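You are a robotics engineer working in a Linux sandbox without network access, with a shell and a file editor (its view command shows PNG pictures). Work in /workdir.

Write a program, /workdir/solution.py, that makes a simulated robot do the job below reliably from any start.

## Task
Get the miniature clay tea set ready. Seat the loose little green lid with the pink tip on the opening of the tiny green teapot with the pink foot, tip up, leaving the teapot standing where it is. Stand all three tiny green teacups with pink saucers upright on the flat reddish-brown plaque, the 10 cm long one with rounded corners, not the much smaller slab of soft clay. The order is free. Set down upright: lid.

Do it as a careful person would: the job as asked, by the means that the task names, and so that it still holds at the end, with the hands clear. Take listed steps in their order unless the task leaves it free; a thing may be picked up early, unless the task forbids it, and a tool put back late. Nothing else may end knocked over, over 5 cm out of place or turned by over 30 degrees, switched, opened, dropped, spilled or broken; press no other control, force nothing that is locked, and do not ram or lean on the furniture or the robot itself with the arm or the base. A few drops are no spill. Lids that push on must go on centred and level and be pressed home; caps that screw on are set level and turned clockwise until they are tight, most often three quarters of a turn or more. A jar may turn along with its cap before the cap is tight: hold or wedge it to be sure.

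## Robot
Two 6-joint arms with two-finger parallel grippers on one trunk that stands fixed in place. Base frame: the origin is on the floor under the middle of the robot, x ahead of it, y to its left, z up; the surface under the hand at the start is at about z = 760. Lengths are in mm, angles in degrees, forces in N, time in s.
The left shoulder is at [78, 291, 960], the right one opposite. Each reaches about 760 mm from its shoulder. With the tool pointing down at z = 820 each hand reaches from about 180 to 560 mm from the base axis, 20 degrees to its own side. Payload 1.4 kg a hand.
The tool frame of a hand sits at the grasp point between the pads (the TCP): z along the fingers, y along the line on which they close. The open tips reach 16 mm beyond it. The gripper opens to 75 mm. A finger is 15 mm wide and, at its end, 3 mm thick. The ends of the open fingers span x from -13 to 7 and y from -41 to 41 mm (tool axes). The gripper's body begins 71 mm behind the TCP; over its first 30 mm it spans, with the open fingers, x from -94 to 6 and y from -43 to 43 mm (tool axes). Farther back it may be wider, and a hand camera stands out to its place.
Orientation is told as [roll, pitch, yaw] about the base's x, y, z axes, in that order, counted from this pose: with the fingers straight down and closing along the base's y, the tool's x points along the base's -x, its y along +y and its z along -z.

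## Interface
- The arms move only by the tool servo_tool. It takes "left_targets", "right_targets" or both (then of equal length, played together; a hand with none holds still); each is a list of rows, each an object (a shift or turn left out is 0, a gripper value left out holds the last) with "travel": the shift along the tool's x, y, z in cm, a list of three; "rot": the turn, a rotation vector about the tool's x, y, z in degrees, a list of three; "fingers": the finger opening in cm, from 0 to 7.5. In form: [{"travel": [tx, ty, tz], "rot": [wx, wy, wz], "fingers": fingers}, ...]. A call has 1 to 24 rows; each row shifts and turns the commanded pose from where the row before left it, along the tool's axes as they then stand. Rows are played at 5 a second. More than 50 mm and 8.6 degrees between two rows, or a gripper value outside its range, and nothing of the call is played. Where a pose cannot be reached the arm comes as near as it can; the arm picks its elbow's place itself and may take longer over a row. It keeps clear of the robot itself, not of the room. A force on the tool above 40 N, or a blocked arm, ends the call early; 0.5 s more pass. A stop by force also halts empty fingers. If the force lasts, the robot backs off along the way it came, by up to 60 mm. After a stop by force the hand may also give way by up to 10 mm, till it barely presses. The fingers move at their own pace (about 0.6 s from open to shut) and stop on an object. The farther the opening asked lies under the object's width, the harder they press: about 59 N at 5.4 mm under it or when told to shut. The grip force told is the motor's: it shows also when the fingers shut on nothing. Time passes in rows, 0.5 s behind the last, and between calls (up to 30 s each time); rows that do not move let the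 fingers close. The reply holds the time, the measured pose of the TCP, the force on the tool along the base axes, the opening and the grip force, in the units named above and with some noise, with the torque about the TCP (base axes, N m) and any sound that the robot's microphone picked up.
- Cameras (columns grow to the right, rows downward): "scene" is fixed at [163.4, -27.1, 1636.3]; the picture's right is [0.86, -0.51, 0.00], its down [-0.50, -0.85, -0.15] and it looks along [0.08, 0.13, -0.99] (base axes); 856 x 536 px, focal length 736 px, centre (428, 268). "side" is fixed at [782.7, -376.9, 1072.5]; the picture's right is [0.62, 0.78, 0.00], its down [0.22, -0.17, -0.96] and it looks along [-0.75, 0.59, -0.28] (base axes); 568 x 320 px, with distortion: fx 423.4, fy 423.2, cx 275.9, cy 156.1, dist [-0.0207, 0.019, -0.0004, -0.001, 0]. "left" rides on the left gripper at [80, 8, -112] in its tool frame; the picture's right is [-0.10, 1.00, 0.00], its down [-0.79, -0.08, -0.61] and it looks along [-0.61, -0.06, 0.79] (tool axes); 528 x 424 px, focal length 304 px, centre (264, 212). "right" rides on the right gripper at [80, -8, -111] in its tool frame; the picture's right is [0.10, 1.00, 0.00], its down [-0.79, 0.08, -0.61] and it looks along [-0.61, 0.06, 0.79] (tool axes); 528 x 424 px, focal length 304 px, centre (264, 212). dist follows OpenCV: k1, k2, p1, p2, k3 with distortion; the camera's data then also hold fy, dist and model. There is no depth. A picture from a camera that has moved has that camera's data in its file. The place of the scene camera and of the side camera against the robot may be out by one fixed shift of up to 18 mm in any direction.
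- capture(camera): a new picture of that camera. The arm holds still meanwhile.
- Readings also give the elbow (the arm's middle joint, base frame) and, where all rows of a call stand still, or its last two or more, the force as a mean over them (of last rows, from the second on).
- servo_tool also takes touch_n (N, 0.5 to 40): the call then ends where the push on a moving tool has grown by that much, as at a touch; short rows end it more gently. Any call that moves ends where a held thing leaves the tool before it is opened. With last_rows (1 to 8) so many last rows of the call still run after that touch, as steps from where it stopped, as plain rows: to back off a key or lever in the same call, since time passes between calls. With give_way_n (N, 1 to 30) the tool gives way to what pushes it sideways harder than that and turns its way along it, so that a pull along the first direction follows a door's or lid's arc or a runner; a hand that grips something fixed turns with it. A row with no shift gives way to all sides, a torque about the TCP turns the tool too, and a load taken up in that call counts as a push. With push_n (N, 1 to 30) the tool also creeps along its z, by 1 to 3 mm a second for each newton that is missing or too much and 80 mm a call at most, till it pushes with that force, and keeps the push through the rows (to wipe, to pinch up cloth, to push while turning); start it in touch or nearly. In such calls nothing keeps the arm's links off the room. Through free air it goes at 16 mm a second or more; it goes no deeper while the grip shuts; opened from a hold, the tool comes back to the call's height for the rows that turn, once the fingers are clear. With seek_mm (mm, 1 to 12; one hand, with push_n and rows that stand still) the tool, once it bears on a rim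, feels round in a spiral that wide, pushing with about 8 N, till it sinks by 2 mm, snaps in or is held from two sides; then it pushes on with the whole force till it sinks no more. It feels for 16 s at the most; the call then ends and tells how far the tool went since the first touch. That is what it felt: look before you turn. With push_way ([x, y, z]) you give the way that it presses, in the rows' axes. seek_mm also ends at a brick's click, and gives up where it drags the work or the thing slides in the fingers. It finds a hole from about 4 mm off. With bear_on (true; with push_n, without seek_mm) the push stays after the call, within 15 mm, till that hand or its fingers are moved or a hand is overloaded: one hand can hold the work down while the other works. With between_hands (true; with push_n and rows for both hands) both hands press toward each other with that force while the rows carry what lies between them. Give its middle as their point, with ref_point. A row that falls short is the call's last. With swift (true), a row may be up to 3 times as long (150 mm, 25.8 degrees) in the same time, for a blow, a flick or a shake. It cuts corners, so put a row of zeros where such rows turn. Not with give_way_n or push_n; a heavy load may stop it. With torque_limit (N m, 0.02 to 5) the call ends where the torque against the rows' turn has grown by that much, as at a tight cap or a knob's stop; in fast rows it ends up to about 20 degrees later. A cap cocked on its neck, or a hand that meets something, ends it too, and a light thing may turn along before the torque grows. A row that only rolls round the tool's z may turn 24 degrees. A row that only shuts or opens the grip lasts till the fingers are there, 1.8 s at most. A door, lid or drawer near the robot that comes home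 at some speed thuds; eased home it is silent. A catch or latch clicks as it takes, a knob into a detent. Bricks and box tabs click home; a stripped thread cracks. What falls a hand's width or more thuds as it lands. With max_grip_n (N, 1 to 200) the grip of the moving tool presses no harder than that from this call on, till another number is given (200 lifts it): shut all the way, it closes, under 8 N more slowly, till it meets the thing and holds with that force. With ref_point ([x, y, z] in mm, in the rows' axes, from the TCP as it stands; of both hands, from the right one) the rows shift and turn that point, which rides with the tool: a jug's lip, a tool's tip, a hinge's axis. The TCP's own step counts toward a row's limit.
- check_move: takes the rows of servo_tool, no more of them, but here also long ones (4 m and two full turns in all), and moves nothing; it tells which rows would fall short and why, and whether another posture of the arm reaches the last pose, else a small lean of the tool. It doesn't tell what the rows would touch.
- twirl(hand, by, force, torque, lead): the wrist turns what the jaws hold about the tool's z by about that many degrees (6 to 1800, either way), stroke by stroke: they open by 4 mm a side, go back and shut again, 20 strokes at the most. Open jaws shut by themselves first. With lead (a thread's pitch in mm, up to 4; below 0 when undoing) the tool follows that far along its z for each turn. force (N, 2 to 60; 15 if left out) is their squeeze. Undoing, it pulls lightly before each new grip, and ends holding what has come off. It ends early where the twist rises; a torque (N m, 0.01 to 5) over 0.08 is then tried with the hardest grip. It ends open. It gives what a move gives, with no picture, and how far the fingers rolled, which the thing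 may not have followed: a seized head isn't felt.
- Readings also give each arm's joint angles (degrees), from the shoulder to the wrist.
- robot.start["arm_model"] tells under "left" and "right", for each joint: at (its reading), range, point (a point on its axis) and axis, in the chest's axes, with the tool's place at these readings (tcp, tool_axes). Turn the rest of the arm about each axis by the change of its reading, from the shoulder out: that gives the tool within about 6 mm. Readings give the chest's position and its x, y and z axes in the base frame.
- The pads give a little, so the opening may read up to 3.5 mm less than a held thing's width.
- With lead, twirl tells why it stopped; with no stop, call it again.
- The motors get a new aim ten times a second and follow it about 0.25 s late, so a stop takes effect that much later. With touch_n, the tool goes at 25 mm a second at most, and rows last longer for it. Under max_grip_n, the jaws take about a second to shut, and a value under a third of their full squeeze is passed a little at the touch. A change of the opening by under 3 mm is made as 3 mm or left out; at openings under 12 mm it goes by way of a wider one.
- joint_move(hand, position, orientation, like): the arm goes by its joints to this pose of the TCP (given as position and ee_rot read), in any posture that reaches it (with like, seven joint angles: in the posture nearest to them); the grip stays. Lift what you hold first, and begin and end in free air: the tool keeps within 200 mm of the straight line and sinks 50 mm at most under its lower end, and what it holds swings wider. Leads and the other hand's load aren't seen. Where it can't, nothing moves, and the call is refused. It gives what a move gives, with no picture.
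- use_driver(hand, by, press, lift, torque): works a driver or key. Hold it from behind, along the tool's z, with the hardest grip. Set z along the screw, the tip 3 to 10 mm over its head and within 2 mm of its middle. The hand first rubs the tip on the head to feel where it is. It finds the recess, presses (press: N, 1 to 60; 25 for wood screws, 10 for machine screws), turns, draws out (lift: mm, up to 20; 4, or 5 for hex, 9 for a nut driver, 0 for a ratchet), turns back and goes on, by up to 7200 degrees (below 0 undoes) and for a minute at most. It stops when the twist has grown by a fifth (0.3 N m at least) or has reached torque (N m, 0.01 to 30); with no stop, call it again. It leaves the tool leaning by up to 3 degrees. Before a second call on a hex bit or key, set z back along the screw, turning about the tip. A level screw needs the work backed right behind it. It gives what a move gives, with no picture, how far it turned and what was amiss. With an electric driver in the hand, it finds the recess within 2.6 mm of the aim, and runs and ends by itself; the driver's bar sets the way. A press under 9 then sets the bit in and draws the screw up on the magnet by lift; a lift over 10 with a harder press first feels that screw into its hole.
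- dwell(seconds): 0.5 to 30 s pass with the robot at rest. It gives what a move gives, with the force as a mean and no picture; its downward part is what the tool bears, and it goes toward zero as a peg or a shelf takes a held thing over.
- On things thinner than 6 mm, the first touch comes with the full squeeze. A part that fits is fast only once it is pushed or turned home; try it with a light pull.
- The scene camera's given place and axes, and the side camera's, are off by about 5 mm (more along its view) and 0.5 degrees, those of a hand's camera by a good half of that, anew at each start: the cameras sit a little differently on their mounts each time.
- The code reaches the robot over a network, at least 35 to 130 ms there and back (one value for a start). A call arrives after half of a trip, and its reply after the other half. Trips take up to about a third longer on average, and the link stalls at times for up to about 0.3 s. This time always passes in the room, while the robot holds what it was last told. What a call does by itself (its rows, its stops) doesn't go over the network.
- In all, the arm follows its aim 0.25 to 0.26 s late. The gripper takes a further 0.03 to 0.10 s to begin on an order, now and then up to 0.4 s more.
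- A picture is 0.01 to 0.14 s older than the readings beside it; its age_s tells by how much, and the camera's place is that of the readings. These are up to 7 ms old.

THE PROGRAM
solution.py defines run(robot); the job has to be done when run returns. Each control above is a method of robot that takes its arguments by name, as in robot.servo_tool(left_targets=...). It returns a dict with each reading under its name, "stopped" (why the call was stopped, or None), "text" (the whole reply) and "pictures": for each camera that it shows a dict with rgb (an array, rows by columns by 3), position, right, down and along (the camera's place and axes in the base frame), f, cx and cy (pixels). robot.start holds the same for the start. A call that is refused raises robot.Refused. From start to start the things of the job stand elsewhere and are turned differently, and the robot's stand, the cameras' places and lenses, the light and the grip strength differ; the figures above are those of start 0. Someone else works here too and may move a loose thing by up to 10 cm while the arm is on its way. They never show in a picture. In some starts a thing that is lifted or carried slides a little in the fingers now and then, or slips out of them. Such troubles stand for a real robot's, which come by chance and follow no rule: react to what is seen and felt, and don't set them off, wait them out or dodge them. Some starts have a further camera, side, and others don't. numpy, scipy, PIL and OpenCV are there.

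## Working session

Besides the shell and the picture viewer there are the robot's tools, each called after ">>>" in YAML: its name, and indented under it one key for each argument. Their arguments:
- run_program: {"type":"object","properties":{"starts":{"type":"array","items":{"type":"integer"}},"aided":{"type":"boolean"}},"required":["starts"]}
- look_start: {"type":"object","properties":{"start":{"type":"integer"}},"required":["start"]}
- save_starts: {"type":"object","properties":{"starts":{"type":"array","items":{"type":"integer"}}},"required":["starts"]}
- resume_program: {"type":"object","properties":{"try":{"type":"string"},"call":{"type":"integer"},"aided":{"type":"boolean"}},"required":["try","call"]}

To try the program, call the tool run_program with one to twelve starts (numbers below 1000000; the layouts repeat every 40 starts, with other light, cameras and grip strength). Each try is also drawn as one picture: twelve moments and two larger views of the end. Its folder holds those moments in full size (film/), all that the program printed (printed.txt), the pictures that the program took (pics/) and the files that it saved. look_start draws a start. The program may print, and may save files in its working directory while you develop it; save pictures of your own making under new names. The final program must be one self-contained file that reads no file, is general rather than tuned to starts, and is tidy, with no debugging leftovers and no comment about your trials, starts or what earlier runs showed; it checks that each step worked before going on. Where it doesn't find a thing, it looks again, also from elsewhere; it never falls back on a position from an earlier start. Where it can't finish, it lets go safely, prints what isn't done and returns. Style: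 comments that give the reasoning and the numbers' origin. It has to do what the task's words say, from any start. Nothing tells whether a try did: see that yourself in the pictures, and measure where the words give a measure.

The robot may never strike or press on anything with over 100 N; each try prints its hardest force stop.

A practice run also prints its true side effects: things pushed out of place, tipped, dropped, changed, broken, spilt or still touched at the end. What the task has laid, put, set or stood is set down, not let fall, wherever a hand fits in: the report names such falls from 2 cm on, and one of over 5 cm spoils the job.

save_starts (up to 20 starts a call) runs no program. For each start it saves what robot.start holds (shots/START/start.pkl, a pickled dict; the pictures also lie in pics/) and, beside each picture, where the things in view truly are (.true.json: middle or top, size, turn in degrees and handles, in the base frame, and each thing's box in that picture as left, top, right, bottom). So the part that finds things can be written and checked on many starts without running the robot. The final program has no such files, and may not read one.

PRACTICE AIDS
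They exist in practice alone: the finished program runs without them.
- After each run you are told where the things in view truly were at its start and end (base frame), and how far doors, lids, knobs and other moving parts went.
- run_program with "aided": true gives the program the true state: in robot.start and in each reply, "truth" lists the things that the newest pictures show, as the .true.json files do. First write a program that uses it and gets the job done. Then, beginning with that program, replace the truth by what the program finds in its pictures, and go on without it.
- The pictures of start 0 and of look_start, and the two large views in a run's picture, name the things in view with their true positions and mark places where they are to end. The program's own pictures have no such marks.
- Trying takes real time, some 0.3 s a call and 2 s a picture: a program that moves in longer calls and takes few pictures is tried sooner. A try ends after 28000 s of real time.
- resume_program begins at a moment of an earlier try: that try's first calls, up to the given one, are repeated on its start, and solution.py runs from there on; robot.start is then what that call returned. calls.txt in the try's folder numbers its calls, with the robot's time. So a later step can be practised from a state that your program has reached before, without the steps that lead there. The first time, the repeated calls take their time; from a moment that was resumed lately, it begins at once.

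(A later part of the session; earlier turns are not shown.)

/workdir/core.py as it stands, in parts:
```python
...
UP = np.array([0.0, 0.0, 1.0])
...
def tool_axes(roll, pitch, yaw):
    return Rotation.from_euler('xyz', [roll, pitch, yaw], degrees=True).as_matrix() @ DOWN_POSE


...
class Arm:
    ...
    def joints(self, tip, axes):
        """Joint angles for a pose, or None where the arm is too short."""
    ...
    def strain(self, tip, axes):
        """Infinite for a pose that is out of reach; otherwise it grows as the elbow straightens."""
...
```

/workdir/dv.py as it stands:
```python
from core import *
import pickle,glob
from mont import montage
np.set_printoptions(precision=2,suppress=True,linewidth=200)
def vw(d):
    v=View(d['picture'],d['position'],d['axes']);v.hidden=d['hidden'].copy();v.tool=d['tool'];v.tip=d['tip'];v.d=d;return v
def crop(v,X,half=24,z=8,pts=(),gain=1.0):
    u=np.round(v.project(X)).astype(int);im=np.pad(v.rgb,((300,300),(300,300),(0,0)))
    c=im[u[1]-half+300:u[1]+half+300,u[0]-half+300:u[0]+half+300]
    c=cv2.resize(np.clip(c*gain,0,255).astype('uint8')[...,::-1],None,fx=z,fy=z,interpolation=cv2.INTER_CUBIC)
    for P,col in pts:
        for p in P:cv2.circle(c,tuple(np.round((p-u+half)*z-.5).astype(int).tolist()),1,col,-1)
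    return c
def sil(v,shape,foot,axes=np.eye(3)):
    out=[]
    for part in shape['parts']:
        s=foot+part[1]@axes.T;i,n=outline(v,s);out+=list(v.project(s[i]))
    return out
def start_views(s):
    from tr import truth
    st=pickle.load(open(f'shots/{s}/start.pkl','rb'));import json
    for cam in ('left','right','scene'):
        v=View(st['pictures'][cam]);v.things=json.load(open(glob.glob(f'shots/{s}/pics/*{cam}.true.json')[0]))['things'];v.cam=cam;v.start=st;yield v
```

```bash
cd /workdir && cat src/10_vision.py src/20_fit.py
```

```text
from collections import namedtuple

import numpy as np
import cv2
from scipy.optimize import least_squares
from scipy.spatial.transform import Rotation

UP = np.array([0.0, 0.0, 1.0])
DOWN_POSE = np.diag([-1.0, 1.0, -1.0])


def turn(degrees):
    """Rotation matrix of a rotation vector in degrees."""
    return Rotation.from_rotvec(np.radians(degrees)).as_matrix()


def turn_of(matrix):
    return np.degrees(Rotation.from_matrix(matrix).as_rotvec())


def tool_axes(roll, pitch, yaw):
    return Rotation.from_euler('xyz', [roll, pitch, yaw], degrees=True).as_matrix() @ DOWN_POSE


def unit(v):
    return v / np.linalg.norm(v, axis=-1, keepdims=True)


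def apart(a, b):
    """Distance seen from above."""
    return float(np.hypot(*(a - b)[:2]))


def bead(radius, height, half_width, half_height):
    """Profile (r, z) of a rounded rim that reaches out to radius at height."""
    t = np.radians(np.arange(-90, 91, 15))
    return np.c_[radius - half_width * (1 - np.cos(t)), height + half_height * np.sin(t)]


def lathe(profile, n=48):
    """Surface points of a profile (r, z) turned about the z axis."""
    t = np.arange(n) * 2 * np.pi / n
    return np.array([(r * np.cos(a), r * np.sin(a), z) for r, z in profile for a in t])


def sample(image, uv):
    uv = np.asarray(uv, np.float32) - 0.5
    return cv2.remap(image, uv[..., 0], uv[..., 1], cv2.INTER_CUBIC, borderMode=cv2.BORDER_REPLICATE)


COLOURS = {
    'dark': lambda r, g, b: -(r + g + b) / 3,
    'olive': lambda r, g, b: g - b,
    'pink': lambda r, g, b: (r + b) / 2 - g,
    'not pink': lambda r, g, b: g - (r + b) / 2,
    'coral': lambda r, g, b: r - g - np.maximum(b - g, 0),
    'red': lambda r, g, b: r - (g + b) / 2,
    'is pink': lambda r, g, b: ((np.minimum(r, 1.5 * b) - g - 2 * np.maximum(b - r, 0)) / (r + 15)).clip(0, 1),
    'is olive': lambda r, g, b: ((g - b - np.maximum(r - g, 0)) / (np.maximum(r, g) + 15)).clip(0, 1),
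    'tip': lambda r, g, b: ((r - g + np.minimum(b - g, 0) / 2) / (r + 15)).clip(0, 1),
    'plain': lambda r, g, b: (np.minimum(np.minimum(r, g), b) + 5) / np.maximum(np.maximum(r, g), b).clip(60),
    'wood': lambda r, g, b: (abs((g - b) / (r - b).clip(1) - 0.58) < 0.17) * (abs(b / (r + 1) - 0.52) < 0.2) * np.float32(1),
    'is red': lambda r, g, b: ((r - g - abs(g - b)) / (r + 15)).clip(0, 1),
}


class View:
    def __init__(self, picture, position=None, axes=None):
        rgb = np.asarray(picture['rgb'], np.float32)
        some = rgb[::4, ::4].reshape(-1, 3)
        top = some.max(1)
        greyness = some.min(1) / (top + 1) * (top >= 0.9 * np.median(top))
        self.rgb = rgb * 150 / np.median(some[greyness >= min(0.68, np.percentile(greyness, 90))], axis=0)
        self.f = picture['f']
        self.centre = np.array([picture['cx'], picture['cy']], float)
        self.position = np.array(picture['position'], float) if position is None else position
        self.axes = np.array([picture[k] for k in ('right', 'down', 'along')], float) if axes is None else axes
        self.hidden = np.zeros(self.rgb.shape[:2], np.uint8)
        self._channels = {}

    def project(self, points):
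        v = (np.asarray(points) - self.position) @ self.axes.T
        return self.centre + self.f * v[..., :2] / v[..., 2:]

    def ray(self, uv):
        v = (np.asarray(uv, float) - self.centre) / self.f
        return unit(np.concatenate([v, np.ones(v.shape[:-1] + (1,))], -1) @ self.axes)

    def at_height(self, uv, z):
        d = self.ray(uv)
        return self.position + d * (z - self.position[2]) / d[..., 2:]

    def scale(self, point):
        return self.f / ((point - self.position) @ self.axes[2])

    def channel(self, name):
        if name == 'open' and name not in self._channels:
            bare = np.uint8((self.channel('plain') > 0.7) | (self.channel('wood') > 0))
            self._channels[name] = cv2.erode(cv2.medianBlur(bare, 3), np.ones((9, 9), np.uint8))
        if name not in self._channels:
            r, g, b = np.moveaxis(cv2.GaussianBlur(self.rgb, (0, 0), 0.5), 2, 0)
            self._channels[name] = np.ascontiguousarray(COLOURS[name](r, g, b))
            if name == 'plain':
                self._channels[name][self.hidden > 0] = 0
        return self._channels[name]

    def values(self, name, points):
        """A channel's values where these points show; 0 for those that are hidden or out of view."""
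        uv = self.project(points)
        seen = is_clear(self.hidden, uv) & ((points - self.position) @ self.axes[2] > 0)
        x, y = np.where(seen, uv.T, 0).astype(int)
        return self.channel(name)[y, x] * seen

    def from_above(self, image, centre, half):
        """The image laid on the level plane through centre: 1 px a mm, x along the columns."""
        corners = np.array([(0, 0), (1, 0), (1, 1), (0, 1)]) * 20.0
        uv = self.project(centre + np.c_[corners, np.zeros(4)]) - 0.5
        warp = cv2.getPerspectiveTransform(np.float32(corners + half), np.float32(uv))
        return cv2.warpPerspective(image, warp, (2 * half + 1,) * 2, flags=cv2.INTER_LINEAR | cv2.WARP_INVERSE_MAP)

    def cover(self, points, grow=2, mask=None):
        mask = self.hidden.copy() if mask is None else mask
        hull = cv2.convexHull(np.round((self.project(points) - 0.5) * 8).astype(np.int32))
        cv2.fillConvexPoly(mask, hull, 1, shift=3)
        cv2.polylines(mask, [hull], True, 1, 2 * grow, shift=3)
        return mask


def is_clear(mask, uv):
    x, y = np.floor(uv).astype(int).T
    inside = (x > 2) & (y > 2) & (x < mask.shape[1] - 3) & (y < mask.shape[0] - 3)
    return inside & (mask[np.where(inside, y, 0), np.where(inside, x, 0)] == 0)


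def find_edges(image, uv, normals, reach):
    s = np.arange(-reach - 2, reach + 2.01, 0.25)
    values = sample(image, uv[:, None] + normals[:, None] * s[None, :, None])
    fall, s = values[:, :-4] - values[:, 4:], s[2:-2]
    best = (fall * (abs(s) <= reach)).argmax(1)
    strength = fall[np.arange(len(uv)), best]
    weight = np.maximum(fall - 0.5 * strength[:, None], 0) * (abs(s - s[best][:, None]) < 2)
    shift = (weight * s).sum(1) / np.maximum(weight.sum(1), 1e-6)
    return uv + normals * shift[:, None], strength


def outline(view, points, n=48):
    t = (np.arange(n) + 0.5) * 2 * np.pi / n
    normals = np.c_[np.cos(t), np.sin(t)]
    return (view.project(points) @ normals.T).argmax(0), normals


def rounded_slab(length, width, corner, profile):
    """Points [perimeter, profile, 3] of a rounded rectangle; profile holds (outward, z) pairs."""
    a, b = length / 2 - corner, width / 2 - corner
    path = []
    for k, (sx, sy) in enumerate(((1, 1), (-1, 1), (-1, -1), (1, -1))):
        for t in np.radians(k * 90 + np.array([11, 34, 56, 79])):
            path.append((sx * a, sy * b, np.cos(t), np.sin(t)))
        normal = ((0, 1), (-1, 0), (0, -1), (1, 0))[k]
        for s in np.linspace(1, -1, 10 if k % 2 else 16):
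            path.append((sx * a, sy * b * s, *normal) if k % 2 else (sx * a * s, sy * b, *normal))
    return np.array([[(x + nx * (corner + r), y + ny * (corner + r), z) for r, z in profile]
                     for x, y, nx, ny in path])


LID = dict(parts=[('olive', lathe(np.r_[bead(3.4, 0.6, 0.6, 0.6), bead(5.85, 4.6, 2.8, 2.05), bead(4.45, 7.9, 2.5, 1.65)]), None)],
           anchor=4.6)
LID_TIP = 11.0
MOUTH_HEIGHT = 21.7
POT_BODY = lathe(np.r_[bead(8.2, 14.5, 4, 8), [(8.2, 21.1)]], 16)
POT = dict(parts=[('pink', lathe(bead(11.77, 3.6, 2.5, 2.5)), POT_BODY),
                  ('coral', lathe(bead(8.03, MOUTH_HEIGHT, 1.3, 1.3)), None)], anchor=MOUTH_HEIGHT)
MOUTH = dict(parts=[('dark', lathe([(4.02, MOUTH_HEIGHT)]), None)], anchor=MOUTH_HEIGHT)
SEAT = MOUTH_HEIGHT - 2.55
SEATED_LID = LID['parts'][0][1] + SEAT * UP
CLOSED_POT = dict(parts=[('pink', POT['parts'][0][1], np.r_[POT_BODY, SEATED_LID]), ('coral', POT['parts'][1][1], SEATED_LID)],
                  anchor=MOUTH_HEIGHT)
CUP_RIM = 9.5
CUP = dict(parts=[('not pink', lathe([(3.25, CUP_RIM)]), None)], anchor=CUP_RIM)
PLAQUE = dict(points=rounded_slab(100, 70, 12, bead(0, 3, 1.5, 3)), channel='red')


def contours(view, shape, foot):
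    """For each part of a shape that is in sight: its channel, its outline's points about the foot, their normals."""
    for k, (channel, surface, blocker) in enumerate(shape['parts']):
        if 'imprint' in shape:
            points, normals = shape['imprint'][k]
        else:
            index, normals = outline(view, foot + surface)
            points = surface[index]
        ok = is_clear(view.hidden if blocker is None else view.cover(foot + blocker), view.project(foot + points))
        yield view.channel(channel), points[ok], normals[ok]


def trace(view, shape, foot, reach):
    """For each part the points whose edge is found, those edges and their normals; and how many points were sought."""
    marks, sought = [], 0
    for image, points, normals in contours(view, shape, foot):
        sought += len(points)
        edges, ok = view.project(foot + points), np.zeros(len(points), bool)
        if len(points):
            edges, strength = find_edges(image, edges, normals, reach)
            ok = strength > max(2.5, 0.3 * np.percentile(strength, 75))
        marks.append((points[ok], edges[ok], normals[ok]))
    return marks, sought


def align(view, shape, foot, reach):
    """Shifts a shape by whole pixels, up to reach, to where its outline lies on the most edges."""
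    shifts = np.mgrid[-reach:reach + 1, -reach:reach + 1].reshape(2, -1).T
    score = -1e-3 * np.linalg.norm(shifts, axis=1)
    for image, points, normals in contours(view, shape, foot):
        if len(points):
            uv = view.project(foot + points) + shifts[:, None]
            score += np.tanh((sample(image, uv - normals) - sample(image, uv + normals)) / 20).sum(1)
    return foot + shifts[score.argmax()] @ view.axes[:2] / view.scale(foot + shape['anchor'] * UP)


def fit_round(view, shape, foot, fixed_range=False, search=7):
    """Fits a turned body's outline.  Returns its foot and the share of the outline that agrees."""
    start = foot = align(view, shape, foot, search)
    along = unit(foot + shape['anchor'] * UP - view.position)
    stiffness = 30.0 if fixed_range else 0.03
    for reach in (3, 2, 1.5):
        marks, seen = trace(view, shape, foot, reach)
        points, edges, normals = map(np.concatenate, zip(*marks))
        if len(points) < 10:
            return start, 0.0

        def misfit(x):
            return np.r_[((view.project(x + points) - edges) * normals).sum(1), stiffness * (x - start) @ along]

        result = least_squares(misfit, foot, loss='soft_l1' if reach > 2 else 'cauchy', f_scale=0.4)
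        foot = result.x
    return foot, (abs(result.fun[:-1]) < 0.7).sum() / seen


def imprint(view, shape, foot):
    """The shape with its outline as this picture shows it, lumps and all."""
    marks = []
    for points, edges, normals in trace(view, shape, foot, 2)[0]:
        shift = (edges - view.project(foot + points)) @ view.axes[:2]
        marks.append((points + shift / view.scale(foot + points)[:, None], normals))
    return dict(shape, imprint=marks)


def spot(view, channel, point, reach, radius):
    """Centre (px) and strength of the best round spot of that radius within reach (mm) of a point."""
    scale, uv = view.scale(point), view.project(point)
    s = np.arange(-reach - 4 * radius, reach + 4 * radius + 0.01, 0.2)
    grid = np.stack(np.meshgrid(s, s), -1)
    patch = sample(view.channel(channel), uv + grid * scale)
    score = cv2.GaussianBlur(patch, (0, 0), 3 * radius) - cv2.GaussianBlur(patch, (0, 0), 7 * radius)
    score[np.linalg.norm(grid, axis=2) > reach] = 0
    best = grid.reshape(-1, 2)[score.argmax()]
    weight = np.maximum(score - 0.6 * score.max(), 1e-9) * (np.linalg.norm(grid - best, axis=2) < 1.5 * radius)
    return uv + scale * (grid * weight[..., None]).sum((0, 1)) / weight.sum(), score.max()


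def fit_slab(view, shape, centre, yaw, tilt_weight=0.3):
    """Fits a rounded slab.  Returns centre, yaw, the turn that tilts it, and the share that agrees."""
    def axes(x):
        return turn([x[4], x[5], 0]) @ turn([0, 0, x[3]])

    x = np.r_[centre, yaw, 0, 0]
    count = len(shape['points'])
    for reach in (8, 5, 3, 2):
        uv = view.project(x[:3] + shape['points'] @ axes(x).T)
        middle = uv.mean(1)
        tangent = np.roll(middle, -1, 0) - np.roll(middle, 1, 0)
        normals = unit(np.c_[-tangent[:, 1], tangent[:, 0]])
        index = (uv * normals[:, None]).sum(2).argmax(1)
        points, uv = shape['points'][np.arange(count), index], uv[np.arange(count), index]
        found, strength = find_edges(view.channel(shape['channel']), uv, normals, reach)
        ok = is_clear(view.hidden, uv) & (strength > 2)
        if ok.sum() < 20:
            return centre, yaw, np.eye(3), 0.0

        def misfit(y):
            error = ((view.project(y[:3] + points @ axes(y).T) - found) * normals).sum(1)
            return np.r_[error[ok], 0.02 * (y[:3] - centre), tilt_weight * y[4:]]

        result = least_squares(misfit, x, loss='soft_l1' if reach > 3 else 'cauchy', f_scale=0.5)
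        x = result.x
    return x[:3], x[3], turn([x[4], x[5], 0]), (abs(result.fun[:-5]) < 0.8).sum() / count


def finger_outline(width):
    points, tangents, signs = [], [], []
    edges = (((6.5, 2.7, 16), (6.5, 5.5, 0), 0.15, 1, 8, 1), ((6.5, 0, 16), (6.5, 2.7, 16), 0.35, 0.65, 3, 1),
             ((6.5, 0, 16), (-4.2, 0, 16), 0.3, 0.85, 4, -1), ((-4.2, 0, 16), (-13.3, 0, 6), 0.15, 1, 5, -1))
    for side in (1, -1):
        for a, b, first, last, n, outward in edges:
            a, b = [(np.array(v) + [0, width / 2, 0]) * [1, side, 1] for v in (a, b)]
            points += [a + s * (b - a) for s in np.linspace(first, last, n)]
            tangents += [unit(b - a)] * n
            signs += [side * outward] * n
    return np.array(points), np.array(tangents), np.array(signs)


def fit_mount(picture, axes, told, width):
    """Place of the hand's camera in the tool frame, from the outline of the open fingertips."""
    view = View(picture, told, axes)
    points, tangents, signs = finger_outline(width)
    uv = view.project(points)
    t = view.project(points + tangents) - uv
    normals = unit(np.c_[t[:, 1], -t[:, 0]]) * signs[:, None]
    dark = view.channel('dark')
    shifts = np.mgrid[-16:17, -16:17].reshape(2, -1).T
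    trial = uv + shifts[:, None]
    score = np.log((10 - sample(dark, trial + 1.5 * normals)) / (10 - sample(dark, trial - 1.5 * normals)))
    place = told - shifts[score.clip(-0.3, 0.4).sum(1).argmax()] @ axes[:2] / view.scale(points[0])
    for reach in (4, 2, 1.5):
        found, strength = find_edges(dark, view.project(points - place + told), normals, reach)

        def misfit(x):
            error = ((view.project(points - x + told) - found) * normals).sum(1)
            return np.r_[error * (strength > 4), 0.05 * (x - told)]

        result = least_squares(misfit, place, loss='soft_l1' if reach > 2 else 'cauchy', f_scale=0.25)
        place = result.x
    return place, np.mean((abs(result.fun[:-3]) < 0.5) & (strength > 4))


def level(view, foot, height, floor):
    """Slides a thing along the line of sight to its point at that height until it stands on the floor."""
    return view.at_height(view.project(foot + height * UP), floor + height) - height * UP
```

```bash
cd /workdir && cat src/30_find.py src/35_fallen.py src/dev_wrap.py src/dev_slip.py build.sh res.py pics.py
```

```text
CUES = {
    'pot': (('is red', 22, 7, 45, 0.1, 0.22), ('is pink', 22, 6, 75, 0.28, 0.15), ('is olive', 21, 2, 50, 0.02, 0.1), ('is pink', 4, 10, 75, 0.2, 0.4),
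            ('is pink', 4, 19, 90, 0.25, 0.1)),
    'cup': (('is pink', 9.5, 4.6, 15, 0.13, 0.28), ('is pink', 2, 6.3, 85, 0.2, 0.38), ('is pink', 9.5, 1, 30, 0.45, 0.25),
            ('is pink', 7, 16, 85, 0.3, 0.15)),
    'lid': (('is olive', 6, 3.7, 35, 0.08, 0.2), ('tip', 11, 0.7, 50, 0.08, 0.24), ('plain', 5, 10, 7, 0.5, 0.7),
            ('plain', 5, 14, 20, 0.5, 0.7)),
}


Thing = namedtuple('Thing', 'kind score foot')


def circle(centre, radius, n=36):
    t = np.arange(n) * 2 * np.pi / n
    return centre + radius * np.c_[np.cos(t), np.sin(t), np.zeros(n)]


def find_things(view, centre, half):
    """The upright things within half (mm) of centre, best first."""
    found = []
    for kind, cues in CUES.items():
        y, x = np.mgrid[20:2 * half + 21, 20:2 * half + 21].reshape(2, -1)
        score, spare = np.ones(len(x)), np.zeros(len(x))
        for channel, height, radius, percent, none, full in cues:
            above = view.from_above(view.channel(channel), centre + height * UP, half + 20)
            dx, dy, _ = np.round(circle(0, radius, 16)).astype(int).T
            values = np.sort(above[y[:, None] + dy, x[:, None] + dx])[:, round(percent * 0.15)]
            mark = (values - none) / (full - none)
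            score, spare = score * mark.clip(0, 1), spare + mark
            x, y, score, spare = [a[score > 0.7] for a in (x, y, score, spare)]
        score = score * (1 + 0.02 * spare)
        for k in np.argsort(-score)[:(score > 0.85).sum()]:
            foot = centre + [x[k] - half - 20, y[k] - half - 20, 0]
            if all(apart(foot, other.foot) > (30 if kind == 'pot' else 12) for other in found if other.kind == kind):
                found.append(Thing(kind, score[k], foot))
    return sorted(found, key=lambda thing: -thing.score)


def is_on_red(view, foot):
    return np.median(view.values('is red', circle(foot + 5 * UP, 13))) > 0.17


def handle_direction(view, foot):
    """Where a cup's handle points, in degrees.  If it does not show, it is behind the cup."""
    ring = np.mean([view.values('olive', circle(foot + 6.5 * UP, r)) for r in (7.5, 8.5, 9.5)], 0)
    peak = ring - np.maximum(np.roll(ring, 3), np.roll(ring, -3))
    return 10.0 * peak.argmax() if peak.max() > 8 else np.degrees(np.arctan2(*(foot - view.position)[1::-1]))


def rectangles(mask, centre):
    """For each patch of a mask that is laid out about centre: the middle, length, width and direction of
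    the rectangle round it, and the share of it that the patch fills."""
    mask = cv2.morphologyEx(np.uint8(mask), cv2.MORPH_OPEN, np.ones((5, 5), np.uint8))
    for contour in cv2.findContours(mask, cv2.RETR_EXTERNAL, cv2.CHAIN_APPROX_SIMPLE)[0]:
        (x, y), (a, b), angle = cv2.minAreaRect(contour)
        middle = centre + [x - len(mask) // 2, y - len(mask) // 2, 0]
        yield middle, max(a, b), min(a, b), angle + (90 if a < b else 0), cv2.contourArea(contour) / max(a * b, 1)


def find_plaque(view, centre, half):
    """Middle of the plaque's underside and the direction of its long side, or None."""
    red = view.from_above(view.channel('is red'), centre + 5 * UP, half) > 0.17
    for middle, length, width, yaw, fill in rectangles(red, centre):
        if abs(length - 100) < 15 and abs(width - 70) < 12 and fill > 0.8:
            return middle, yaw
    return None


def nearest_wall(view, foot):
    """The outward normal of the tray's wall next to a point, and how far outside the tray the point lies."""
    wood = cv2.medianBlur(np.uint8(view.from_above(view.channel('wood'), foot + 8 * UP, 130) > 0.5), 5)
    walls = [(np.zeros(3), np.inf)]
    for middle, length, width, yaw, _ in rectangles(wood, foot):
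        if width > 30:
            axes = turn([0, 0, yaw])
            local = ((foot - middle) @ axes)[:2]
            gaps = abs(local) - (length / 2, width / 2)
            walls.append((axes[:, gaps.argmax()] * np.sign(local[gaps.argmax()]), gaps.max()))
    return min(walls, key=lambda wall: wall[1])


def bare_spot(view, channel, least, wanted, room):
    """A point near wanted, at its height, round which a channel is above least, if possible for as far as
    room; or None.  1 mm more of room is worth 6 mm of distance."""
    bare = cv2.medianBlur(np.uint8(view.channel(channel) > least), 3) & (view.hidden == 0)
    clear = cv2.distanceTransform(view.from_above(bare, wanted, 110), cv2.DIST_L2, 5)[30:-30, 30:-30].ravel()
    y, x = np.mgrid[-80:81, -80:81].reshape(2, -1)
    best = (6 * np.minimum(clear, room) - np.hypot(x, y)).argmax()
    return wanted + [x[best], y[best], 0] if clear[best] > 11 else None


OLIVE, PINK = (1, 0), (0, 1)
Body = namedtuple('Body', 'discs weights tilts width')
BODIES = {
    'lid': Body([(colour, lathe(profile, 20) - 4.6 * UP) for colour, profile in (
        (OLIVE, [(3.4, 0), (3.4, 3)]), (OLIVE, bead(5.85, 4.6, 2.8, 2.05)), (OLIVE, bead(4.45, 7.9, 2.5, 1.65)),
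        (PINK, bead(1.6, LID_TIP, 1.6, 1.8)))], (1, 4), (0, 54, 118), 11.7),
    'cup': Body([(colour, lathe(profile, 20) - 1.4 * UP) for colour, profile in (
        (PINK, bead(7.75, 1.4, 1.4, 1.4)), (OLIVE, [(4.8, 2.8), (4.8, 8.6)]), (PINK, bead(5.5, CUP_RIM, 1.1, 1.1)),
        (OLIVE, [(3.25, CUP_RIM + 0.6)]))], (1, 1), (0, 105, 180), 15.5),
}


def tipped(axis):
    """The shortest turn that takes an upright thing's axis there."""
    return turn([0, 0, np.degrees(np.arctan2(axis[1], axis[0]))]) @ turn([0, np.degrees(np.arccos(axis[2])), 0])


def resting_height(body, axis):
    return -min((points @ tipped(axis)[2]).min() for _, points in body.discs)


def attitudes(body, step):
    return [turn([0, 0, azimuth]) @ turn([0, tilt, 0]) @ UP for tilt in body.tilts for azimuth in range(0, 360 if tilt % 180 else 1, step)]


def match(view, body, foot, axes, reach):
    """Draws a body, with each of these axes, over the picture within reach (mm) of a point on its floor.
    Returns for each axis how well it agrees (1 at best), and the point on the floor under its widest disc."""
    scale, uv = view.scale(foot + 6 * UP) / 3, view.project(foot + 6 * UP)
    half, more = 48, int(3 * reach)
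    grid = uv + scale * np.stack(np.mgrid[-half - more:half + more + 1, -half - more:half + more + 1][::-1], -1)
    clear = is_clear(view.hidden, grid.reshape(-1, 2)).reshape(grid.shape[:2] + (1,))
    seen = np.dstack([sample(view.channel(name), grid) / 0.3 for name in ('is olive', 'is pink')]).clip(0, 1)
    gain = np.float32((2 * seen - 1) * clear * body.weights)
    scores, feet = [], []
    for axis in axes:
        height = resting_height(body, axis)
        centre = view.at_height(uv, foot[2] + height)
        image = np.zeros((2 * half + 1, 2 * half + 1, 2), np.float32)
        for colour, points in body.discs[::1 if axis @ (view.position - centre) > 0 else -1]:
            corners = (view.project(centre + points @ tipped(axis).T) - uv) / scale + half
            cv2.fillConvexPoly(image, cv2.convexHull(np.int32(corners * 8)), colour, shift=3)
        _, score, _, (x, y) = cv2.minMaxLoc(cv2.matchTemplate(gain, image, cv2.TM_CCORR))
        there = np.maximum(gain[y:y + len(image), x:x + len(image)], 0).sum()
        scores.append(score / max(there, (image * body.weights).sum()))
        feet.append(view.at_height(uv + scale * (np.array([x, y]) - more), foot[2] + height) - height * UP)
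    return np.array(scores), feet


def find_fallen(view, kind, centre, half):
    """The things of that kind within half (mm) of centre that lie on their side or top."""
    body, found = BODIES[kind], []
    axes = attitudes(body, 30)
    colour = view.from_above(view.channel('is olive') + view.channel('is pink'), centre + 6 * UP, half)
    _, _, stats, middles = cv2.connectedComponentsWithStats(np.uint8(colour > 0.17))
    for area, middle in zip(stats[:, cv2.CC_STAT_AREA], middles):
        if 0.4 < area / body.width ** 2 < 1.8:
            scores, feet = match(view, body, centre + np.r_[middle - half, 0], axes, 8)
            if scores.argmax() and scores.max() > 0.3:
                found.append(Thing('fallen ' + kind, scores.max(), feet[scores.argmax()]))
    return found


import pickle, traceback, sys
np.set_printoptions(precision=2, suppress=True, linewidth=200)
LOG, LINES, LAST, SEEN = [], [], {}, {}
def dbg(*a):
    LINES.append('%3d %5.0f ' % (len(LOG), LAST.get('time_s', 0)) + ' '.join('%.2f' % x if isinstance(x, (float, np.floating)) else str(x) for x in a))
class Spy:
    def __init__(self, robot): self.r = robot
    def __getattr__(self, k):
        f = getattr(self.r, k)
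        if k not in ('capture', 'servo_tool'): return f
        def g(**kw):
            r = f(**kw); LAST.update(r)
            for t in r.get('truth', []):
                if ('teacup' in t['name'] or 'teapot' in t['name']) and t.get('tilt', 0) > 9 and k == 'capture':
                    s = (t['name'][5:15], t['centre'], t['tilt'])
                    if s != SEEN.get(t['name']): SEEN[t['name']] = s; dbg('   tilt', *s)
            for key in r:
                if 'sound' in key and r[key]: dbg('   sound', r[key])
            return r
        return g
_look, _run = Arm.look, run
def look(self):
    v = _look(self)
    LOG.append(dict(tag=sys._getframe(1).f_code.co_name, picture=v.picture, position=v.position, axes=v.axes, tool=self.axes, tip=self.tip,
                    hidden=v.hidden.copy(), width=self.width, truth=LAST.get('truth', []), arm=self.name))
    return v
Arm.look = look
def run(robot):
    try:
        _run(Spy(robot))
    except Exception:
        print(traceback.format_exc()[-600:])
    finally:
        pickle.dump(LOG, open('log.pkl', 'wb')); open('dbg.txt', 'w').write('\n'.join(LINES) + '\n')
        print(len(LOG), 'pictures;', '; '.join(l[18:60] for l in LINES if 'SETBACK' in l))


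_carry, DROPS = Job.carry, {'lid': 1, 'cup': 2}
def carry(self, foot, axes):
    arm, kind = self.arm, self.load.kind
    if DROPS[kind] and sys._getframe(1).f_code.co_name in ('seat_lid', 'move_cup'):
        DROPS[kind] -= 1
        rng = np.random.default_rng(int(arm.tcp[0] * 10)); start = self.held; share = rng.uniform(0.15, 0.85)
        mid = np.r_[(start + share * (foot - start))[:2], foot[2]]
        pose = arm.axes @ turn(share * turn_of(arm.axes.T @ axes))
        _carry(self, mid, pose)
        pose = pose @ turn([0, -25 * (kind == 'cup'), 0])
        if arm.reaches(arm.tip, pose): arm.go(arm.tip, pose, 20)
        rows = arm.rows_to(arm.aim + 30 * unit((foot - start) * [1, 1, 0]), arm.aim_axes, 15); rows[0]['fingers'] = 2.4
        arm.play(rows + [{}]); arm.grip(0); dbg('DROP', kind)
        raise Setback('dropped on purpose')
    _carry(self, foot, axes)
Job.carry = carry
cd /workdir
cat src/10_vision.py src/20_fit.py src/30_find.py src/35_fallen.py src/40_arm.py src/5*.py > core.py
cat core.py src/dev_wrap.py > solution.py
echo 'def dbg(*a):print(*a)' >> core.py
python -c "import solution"
"""Outcome of aided runs from the logged truth."""
import pickle,glob,sys,numpy as np
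for f in sorted(glob.glob(f'runs/{sys.argv[1]}*/dbg.txt')):
    L=open(f).read().splitlines();n=sum('stroke' in l for l in L);m=len({tuple(l.split()[1:4:2]) for l in L if 'straddle' in l})
    g=lambda k,i:[l.split()[i] for l in L if l.split()[2]==k]
    print(f.split('/')[1],'strokes',n,'straddles',m,'w',*g('shut',3),'pushed',*g('pushed',3),'sits',*g('sits',3),'floor',*g('floor',3),'|',' ; '.join(' '.join(l.split())[:70] for l in L if any(k in l for k in('SETBACK','sound','tilt')))[:500])
from dv import *
import sys
# usage: pics.py half  run:idx,idx run:idx ...
half=int(sys.argv[1]);ims=[];lab=[]
for a in sys.argv[2:]:
    r,I=a.split(':');L=pickle.load(open(glob.glob(f'runs/{r[:3]}_start{r[4:]}/log.pkl')[0],'rb'))
    for i in eval('['+I.replace('-',',*range(',0)+']'):
        d=L[i];v=vw(d)
        ims.append(cv2.resize(crop(v,v.tip+[0,0,-5],half,4,gain=1.3),(200,200),interpolation=cv2.INTER_AREA) if half else cv2.resize(v.rgb.clip(0,255).astype('uint8')[...,::-1],(330,265)));lab.append(f"{r[4:]}.{i} {d['tag'][:9]}")
montage(ims,min(len(ims),8 if half else 4),'v/a.png',lab)
```

```bash
cd /workdir && ls runs | tail -8; cut -c1-160 runs/030_start58/dbg.txt | grep -v -E "straddle|press|slide|stroke" | sed -n 1,90p
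```

```text
027_start58
027_start59
028_start59
028_start70
029_start70
030_start48
030_start53
030_start58
  2     6 calibrated right [-1.54  0.26  0.  ] 1.00
  7    20 calibrated left [ 2.79 -1.83  0.  ] 1.00
 12    30 plan left 3.39 8 -22.50 -7.50
 17    58 shut 10.70 [-0.26  0.69  3.13]
 18    67 DROP lid
 18    67 SETBACK dropped on purpose
 18    71    tilt teapot lid [458.0, 176.0, 767.0] 54
 25    88 turn 54.00 -150.00 9.12 32 30.00 -22.00 52.50
 26    91 match 0.55 [-3.76 -1.35  0.  ]
 27    92 match 0.54 [-0.85 -0.4   0.  ]
 28   103 match 0.88 [-3.31 -1.57  0.  ]
 29   108 match 0.89 [-1.08 -0.51  0.  ]
 29   110 shut 10.70 [ 3.57  1.69 -1.  ]
 32   132 plan left 3.14 8 -15.00 0.00
 39   178 shut 10.70 [-0.58 -0.21  2.95]
 40   180 detour [24.75 24.75  0.  ] 10.00 4.50
 43   192 lip -0.11
 44   198 pushed -2.14 [ 0.37 -0.11  2.58]
 45   204 sits 0.33
 46   207 placed 0
 48   216 plan right 2.29 8 45.00 52.50
 48   216 cup [453.35 -43.88 760.  ] 200.00 [-0.02  1.    0.  ] -16.31
 49   229 floor 1.90
 51   241 shut 9.30 [0.18 1.47 5.41]
 51   250 DROP cup
 51   250 SETBACK dropped on purpose
 51   256    tilt teacup wit [454.0, 1.0, 766.0] 106
 53   258 placed 0
 54   261 plan right 1.24 12 52.50 52.50
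 54   261 cup [478.26 -56.92 760.  ] 230.00 [ 1.    0.02 -0.  ] -22.74
 55   276 floor 1.47
 58   294 shut 9.60 [-0.94 -0.79  4.88]
 58   303 DROP cup
 58   303 SETBACK dropped on purpose
 58   308    tilt teacup wit [423.0, 7.0, 765.0] 180
 58   308    tilt teacup wit [454.0, 1.0, 766.0] 106
 59   310    tilt teacup wit [423.0, 7.0, 765.0] 180
 59   310    tilt teacup wit [454.0, 1.0, 766.0] 106
 60   310 placed 0
 60   314    tilt teacup wit [423.0, 7.0, 765.0] 180
 60   314    tilt teacup wit [454.0, 1.0, 766.0] 106
 61   314 plan right 0.91 4 75.00 52.50
 61   314 cup [ 450.11 -129.    760.  ] 90.00 [ 0.02 -1.   -0.  ] -13.27
 61   318    tilt teacup wit [423.0, 7.0, 765.0] 180
 61   318    tilt teacup wit [454.0, 1.0, 766.0] 106
 62   328 floor 1.24
 62   331    tilt teacup wit [423.0, 7.0, 765.0] 180
 62   331    tilt teacup wit [454.0, 1.0, 766.0] 106
 63   336    tilt teacup wit [423.0, 7.0, 765.0] 180
 63   336    tilt teacup wit [454.0, 1.0, 766.0] 106
 64   344    tilt teacup wit [423.0, 7.0, 765.0] 180
 64   344    tilt teacup wit [454.0, 1.0, 766.0] 106
 65   346 shut 9.90 [-1.27 -0.68  4.12]
 65   351    tilt teacup wit [423.0, 7.0, 765.0] 180
 65   351    tilt teacup wit [454.0, 1.0, 766.0] 106
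 66   351 spot [-10.87 -10.33 -30.  ]
 66   366    tilt teacup wit [423.0, 7.0, 765.0] 180
 66   366    tilt teacup wit [454.0, 1.0, 766.0] 106
 67   366 placed 1
 67   368    tilt teacup wit [423.0, 7.0, 765.0] 180
 67   368    tilt teacup wit [454.0, 1.0, 766.0] 106
 68   371    tilt teacup wit [423.0, 7.0, 765.0] 180
 68   371    tilt teacup wit [454.0, 1.0, 766.0] 106
 69   374    tilt teacup wit [423.0, 7.0, 765.0] 180
 69   374    tilt teacup wit [454.0, 1.0, 766.0] 106
 70   377    tilt teacup wit [423.0, 7.0, 765.0] 180
 70   377    tilt teacup wit [454.0, 1.0, 766.0] 106
 71   377 turn 105.00 90.00 51.57 0 90.00 32 -52.50
 71   379    tilt teacup wit [423.0, 7.0, 765.0] 180
 71   379    tilt teacup wit [454.0, 1.0, 766.0] 106
 72   379 match 0.69 [0.39 2.58 0.  ]
 72   381    tilt teacup wit [423.0, 7.0, 765.0] 180
 72   381    tilt teacup wit [454.0, 1.0, 766.0] 106
 73   381 match 0.74 [-0.36  0.63  0.  ]
 73   391    tilt teacup wit [423.0, 7.0, 765.0] 180
 73   391    tilt teacup wit [453.0, 1.0, 766.0] 106
 74   391 match 0.78 [-2.1   1.18  0.  ]
 74   397    tilt teacup wit [423.0, 7.0, 765.0] 180
 74   397    tilt teacup wit [453.0, 1.0, 766.0] 106
 75   397 match 0.76 [-0.31  0.18  0.  ]
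 75   400 shut 14.20 [ 1.58  0.37 -2.82]
 75   420    tilt teacup wit [423.0, 7.0, 765.0] 180
 75   420    tilt teacup wit [426.0, -28.0, 766.0] 101
 76   423    tilt teacup wit [423.0, 7.0, 765.0] 180
 76   423    tilt teacup wit [426.0, -28.0, 766.0] 101
 77   423 placed 1
 77   426    tilt teacup wit [423.0, 7.0, 765.0] 180
 77   426    tilt teacup wit [426.0, -28.0, 766.0] 101
 78   429    tilt teacup wit [423.0, 7.0, 765.0] 180
 78   429    tilt teacup wit [426.0, -28.0, 766.0] 101
```

```bash
cd /workdir && cut -c1-160 runs/030_start58/dbg.txt | grep -v -E "straddle|press|slide|stroke|tilt teac" | sed -n 50,110p; echo; cut -c1-160 runs/030_start53/dbg.txt | grep -v -E "straddle|press|slide|stroke|tilt teac" | head -24; tail -20 runs/030_start58/calls.txt | cut -c1-250
```

```text
 81   438 SETBACK the arm fell short
 81   440 STOP None [ -2.6   -1.95 -37.05]
 81   440 SETBACK the arm fell short
 81   442 STOP None [ -2.94  -2.33 -24.51]
 81   442 SETBACK the arm fell short
 82   446 placed 1
 86   458 turn 105.00 -40.00 34.63 -27 -40.00 32 -45.00
 86   461 STOP None [-5.36  3.65 15.6 ]
 86   461 SETBACK the arm fell short
 86   463 STOP None [ -3.32  -2.12 -34.54]
 86   463 SETBACK the arm fell short
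 86   465 STOP None [ -0.67  -0.9  -28.1 ]
 86   465 SETBACK the arm fell short
 87   469 placed 1
 91   481 turn 105.00 -40.00 34.58 -27 -40.00 32 -45.00
 91   484 STOP None [-5.52  3.65 17.26]
 91   484 SETBACK the arm fell short
 92   489 placed 1
 96   501 turn 105.00 -40.00 34.51 -27 -40.00 32 -45.00
 96   503 STOP None [-8.9   2.07  7.52]
 96   503 SETBACK the arm fell short
 96   506 STOP None [ -0.91  -1.62 -31.33]
 96   506 SETBACK the arm fell short
 96   508 STOP None [ -3.39  -2.27 -35.17]
 96   508 SETBACK the arm fell short
 97   512 placed 1
101   524 turn 105.00 -40.00 34.62 -27 -40.00 32 -45.00
101   527 STOP None [-6.15  3.96 19.86]
101   527 SETBACK the arm fell short
102   532 placed 1
106   544 turn 105.00 -40.00 34.56 -27 -40.00 32 -45.00
106   547 STOP None [-9.99  0.48  3.77]
106   547 SETBACK the arm fell short
106   550 STOP None [ -4.07  -3.21 -30.49]
106   550 SETBACK the arm fell short
106   552 STOP None [ -1.77  -0.72 -26.79]
106   552 SETBACK the arm fell short
107   555 placed 1
111   567 turn 105.00 -40.00 34.59 -27 -40.00 32 -45.00
111   570 STOP None [-4.83  3.49 19.36]
111   570 SETBACK the arm fell short
112   575 placed 1
116   587 turn 105.00 -40.00 34.47 -27 -40.00 32 -45.00
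116   590 STOP None [-6.92  1.87  8.38]
116   590 SETBACK the arm fell short
116   592 STOP None [ -2.42  -2.01 -32.48]
116   592 SETBACK the arm fell short
116   594 STOP None [ -1.63  -1.24 -33.04]
116   594 SETBACK the arm fell short
117   598 placed 1
118   600 sits 1.23
119   603 placed 1
123   615 turn 105.00 -40.00 34.73 -27 -40.00 32 -45.00
123   618 STOP None [-9.25  2.4  12.71]
123   618 SETBACK the arm fell short
123   620 STOP None [ -0.01  -0.57 -28.43]
123   620 SETBACK the arm fell short
124   625 placed 1
128   637 turn 105.00 -40.00 34.61 -27 -40.00 32 -45.00
128   640 STOP None [-8.76  2.03 11.77]
128   640 SETBACK the arm fell short

  2    10 calibrated right [-2.83  1.58  0.  ] 1.00
  7    24 calibrated left [ 0.57 -0.04  0.  ] 1.00
 12    34 plan left 0.57 4 -7.50 -37.50
 16    55 shut 10.60 [0.9  0.18 2.92]
 17    64 DROP lid
 17    64 SETBACK dropped on purpose
 17    68    tilt teapot lid [339.0, 233.0, 765.0] 115
 28    99 turn 118.00 30.00 inf -32 30.00 32 45.00
 28    99 SETBACK the toppled thing lies out of reach
 35   132 turn 118.00 -10.00 inf -32 -10.00 32 -22.50
 35   132 SETBACK the toppled thing lies out of reach
 41   154 turn 118.00 -10.00 inf -32 -10.00 32 75.00
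 41   154 SETBACK the toppled thing lies out of reach
 47   176 turn 118.00 -10.00 inf -32 -10.00 32 -22.50
 47   176 SETBACK the toppled thing lies out of reach
 53   199 turn 118.00 -10.00 inf -32 -10.00 32 -22.50
 53   199 SETBACK the toppled thing lies out of reach
 59   221 turn 118.00 -10.00 inf -32 -10.00 32 -22.50
 59   221 SETBACK the toppled thing lies out of reach
 62   233 placed 0
 64   242 plan right 5.11 20 37.50 15.00
 64   242 cup [522.01 -30.85 760.  ] 230.00 [ 1.   -0.04 -0.  ] -32.35
 65   255 floor 4.12
 68   272 shut 9.20 [-1.23 -0.43  5.1 ]
588 842.5 s servo_tool
589 845.0 s servo_tool
590 845.1 s capture
591 847.9 s servo_tool
592 848.0 s capture
593 850.9 s servo_tool
594 851.0 s capture
595 854.2 s servo_tool
596 854.4 s capture
597 857.3 s servo_tool
598 857.5 s capture
599 860.7 s servo_tool
600 861.8 s servo_tool
601 862.8 s servo_tool
602 863.8 s servo_tool
603 864.9 s servo_tool
604 866.1 s servo_tool
605 868.7 s servo_tool
606 868.9 s capture
607 873.2 s servo_tool
```

```bash
cd /workdir && cat > an47.py <<'E'
import pickle,numpy as np,core
from core import *
np.set_printoptions(precision=0,suppress=True,linewidth=200)
class R: pass
r=R(); r.start=pickle.load(open('shots/18/start.pkl','rb'))
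a=Arm(r,'right'); print(a.limits.T, a.pivots[0], a.wrist)
for z in (0,45): print(a.joints(np.array([426,-28,765.+z]),tool_axes(0,27,-40)))
p=a.pivots[0]
for dy in (0,45,-45,80):
  print('yaw off',dy)
  for lean in (-45,-38,-32,-25,-15,0,15,25,32,38,45,55):
    row=[]
    for d in range(200,580,20):
        tip=np.array([p[0]+d,p[1],764.]); s=[a.strain(tip+h*UP,tool_axes(0,-lean,dy)) for h in (0,30)]
        row.append('  .' if max(s)==np.inf else '%3.0f'%max(s))
    print('%4d'%lean,' '.join(row))
  print('    ',' '.join('%3d'%d for d in range(200,580,20)))
print(a.joints(np.array([p[0]+300,p[1],764.]),tool_axes(0,-32,0)))
E
python an47.py
```

```text
[[-148.  -88.    2.  -88.    2. -118.]
 [ 173.  118.  175.   88.  178.  118.]] [  60. -300.  919.] [ -44.   -0. -166.]
[23. 72. 46. 75. 66. 60.]
[23. 69. 43. 82. 66. 60.]
yaw off 0
 -45   0   0   .   .   .   .   .   .   .   .   .   .   .   .   .   .   .   .   .
 -38   0   0   0   0   .   .   .   .   .   .   .   .   .   .   .   .   .   .   .
 -32   0   0   0   0   0   0   .   .   .   .   .   .   .   .   .   .   .   .   .
 -25   0   0   0   0   0   0   0   1   .   .   .   .   .   .   .   .   .   .   .
 -15   0   0   0   0   0   0   0   0   0   1   4   .   .   .   .   .   .   .   .
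   0   .   0   0   0   0   0   0   0   0   0   0   0   1   4  15   .   .   .   .
  15   .   .   .   0   0   0   0   0   0   0   0   0   0   0   0   0   3   9   .
  25   .   .   .   .   0   0   0   0   0   0   0   0   0   0   0   0   0   0   2
  32   .   .   .   .   0   0   0   0   0   0   0   0   0   0   0   0   0   0   0
  38   .   .   .   .   .   0   0   0   0   0   0   0   0   0   0   0   0   0   0
  45   .   .   .   .   .   0   0   0   0   0   0   0   0   0   0   0   0   0   0
  55   .   .   .   .   .   .   0   0   0   0   0   0   0   0   0   0   0   0   0
     200 220 240 260 280 300 320 340 360 380 400 420 440 460 480 500 520 540 560
yaw off 45
 -45   0   0   0   0   0   .   .   .   .   .   .   .   .   .   .   .   .   .   .
 -38   0   0   0   0   0   0   0   .   .   .   .   .   .   .   .   .   .   .   .
 -32   0   0   0   0   0   0   0   0   .   .   .   .   .   .   .   .   .   .   .
 -25   0   0   0   0   0   0   0   0   0   2   .   .   .   .   .   .   .   .   .
 -15   0   0   0   0   0   0   0   0   0   0   1   3   .   .   .   .   .   .   .
   0   .   0   0   0   0   0   0   0   0   0   0   0   0   2   6   .   .   .   .
  15   .   .   0   0   0   0   0   0   0   0   0   0   0   0   0   1   4  14   .
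  25   .   .   0   0   0   0   0   0   0   0   0   0   0   0   0   0   0   2   6
  32   .   .   .   0   0   0   0   0   0   0   0   0   0   0   0   0   0   0   2
  38   .   .   .   0   0   0   0   0   0   0   0   0   0   0   0   0   0   0   0
  45   .   .   .   0   0   0   0   0   0   0   0   0   0   0   0   0   0   0   0
  55   .   .   .   0   0   0   0   0   0   0   0   0   0   0   0   0   0   0   0
     200 220 240 260 280 300 320 340 360 380 400 420 440 460 480 500 520 540 560
yaw off -45
 -45   0   0   0   0   0   .   .   .   .   .   .   .   .   .   .   .   .   .   .
 -38   0   0   0   0   0   0   0   .   .   .   .   .   .   .   .   .   .   .   .
 -32   0   0   0   0   0   0   0   0   .   .   .   .   .   .   .   .   .   .   .
 -25   0   0   0   0   0   0   0   0   0   2   .   .   .   .   .   .   .   .   .
 -15   0   0   0   0   0   0   0   0   0   0   1   3   .   .   .   .   .   .   .
   0   .   0   0   0   0   0   0   0   0   0   0   0   0   2   6   .   .   .   .
  15   .   .   0   0   0   0   0   0   0   0   0   0   0   0   0   1   4  14   .
  25   .   .   0   0   0   0   0   0   0   0   0   0   0   0   0   0   0   2   6
  32   .   .   .   0   0   0   0   0   0   0   0   0   0   0   0   0   0   0   2
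  38   .   .   .   0   0   0   0   0   0   0   0   0   0   0   0   0   0   0   0
  45   .   .   .   0   0   0   0   0   0   0   0   0   0   0   0   0   0   0   0
  55   .   .   .   0   0   0   0   0   0   0   0   0   0   0   0   0   0   0   0
     200 220 240 260 280 300 320 340 360 380 400 420 440 460 480 500 520 540 560
yaw off 80
 -45   0   0   0   0   0   0   0   0   0   0   1   3   .   .   .   .   .   .   .
 -38   0   0   0   0   0   0   0   0   0   0   0   1   4   .   .   .   .   .   .
 -32   0   0   0   0   0   0   0   0   0   0   0   0   2   7   .   .   .   .   .
 -25   0   0   0   0   0   0   0   0   0   0   0   0   1   3  11   .   .   .   .
 -15   0   0   0   0   0   0   0   0   0   0   0   0   0   1   5   .   .   .   .
   0   0   0   0   0   0   0   0   0   0   0   0   0   0   0   1   5   .   .   .
  15   0   0   0   0   0   0   0   0   0   0   0   0   0   0   0   2   8   .   .
  25   0   0   0   0   0   0   0   0   0   0   0   0   0   0   0   2   6   .   .
  32   0   0   0   0   0   0   0   0   0   0   0   0   0   0   0   1   5   .   .
  38   0   0   0   0   0   0   0   0   0   0   0   0   0   0   0   1   5   .   .
  45   .   0   0   0   0   0   0   0   0   0   0   0   0   0   0   1   5   .   .
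  55   .   .   .   .   .   0   0   0   0   0   0   0   0   0   0   2   7   .   .
     200 220 240 260 280 300 320 340 360 380 400 420 440 460 480 500 520 540 560
[ -0.  11. 151. -14.  90.   0.]
```

```bash
cd /workdir && cat > an48.py <<'E'
import pickle,numpy as np,sys
np.set_printoptions(precision=0,suppress=True,linewidth=200)
L=pickle.load(open('runs/030_start53/log.pkl','rb'))
for i in range(16,42):
    d=L[i]; print(i,d['tag'],d['arm'],d['tip'],[(t['centre'],t.get('tilt')) for t in d['truth'] if 'teapot lid' in t['name']])
E
python an48.py; python pics.py 0 030_53:17,18,19,20,24,25,26,27
```

```text
16 pick_lid left [403. 251. 763.] [([402.0, 251.0, 766.0], 0)]
17 observe left [500. 243. 865.] [([339.0, 233.0, 765.0], 115)]
18 observe left [487. 251. 865.] [([339.0, 233.0, 765.0], 115)]
19 observe left [416. 252. 867.] [([339.0, 233.0, 765.0], 115)]
20 observe left [499. 130. 873.] [([339.0, 233.0, 765.0], 115)]
21 visit left [480. 147. 888.] [([339.0, 233.0, 765.0], 115)]
22 visit left [530.  11. 898.] [([339.0, 233.0, 765.0], 115)]
23 visit right [531.  -9. 900.] [([339.0, 233.0, 765.0], 115)]
24 observe right [494.  84. 869.] [([339.0, 233.0, 765.0], 115)]
25 set_upright right [498. 107. 817.] [([339.0, 233.0, 765.0], 115)]
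26 set_upright right [494. 103. 801.] [([339.0, 233.0, 765.0], 115)]
27 set_upright right [493. 104. 800.] [([339.0, 233.0, 765.0], 115)]
28 observe right [473.  70. 857.] [([339.0, 233.0, 765.0], 115)]
29 observe right [467. 205. 842.] [([339.0, 233.0, 765.0], 115)]
30 observe left [494. 270. 875.] [([339.0, 233.0, 765.0], 115)]
31 observe left [502. 132. 874.] [([339.0, 233.0, 765.0], 115)]
32 set_upright left [508. 116. 820.] [([339.0, 233.0, 765.0], 115)]
33 set_upright left [497. 117. 807.] [([339.0, 233.0, 765.0], 115)]
34 set_upright left [506. 116. 813.] [([339.0, 233.0, 765.0], 115)]
35 observe left [495. 128. 863.] [([339.0, 233.0, 765.0], 115)]
36 observe left [492. 246. 864.] [([339.0, 233.0, 765.0], 115)]
37 observe left [494. 131. 870.] [([339.0, 233.0, 765.0], 115)]
38 set_upright left [506. 116. 815.] [([339.0, 233.0, 765.0], 115)]
39 set_upright left [497. 117. 807.] [([339.0, 233.0, 765.0], 115)]
40 set_upright left [505. 114. 813.] [([339.0, 233.0, 765.0], 115)]
41 observe left [495. 126. 865.] [([339.0, 233.0, 765.0], 115)]
```

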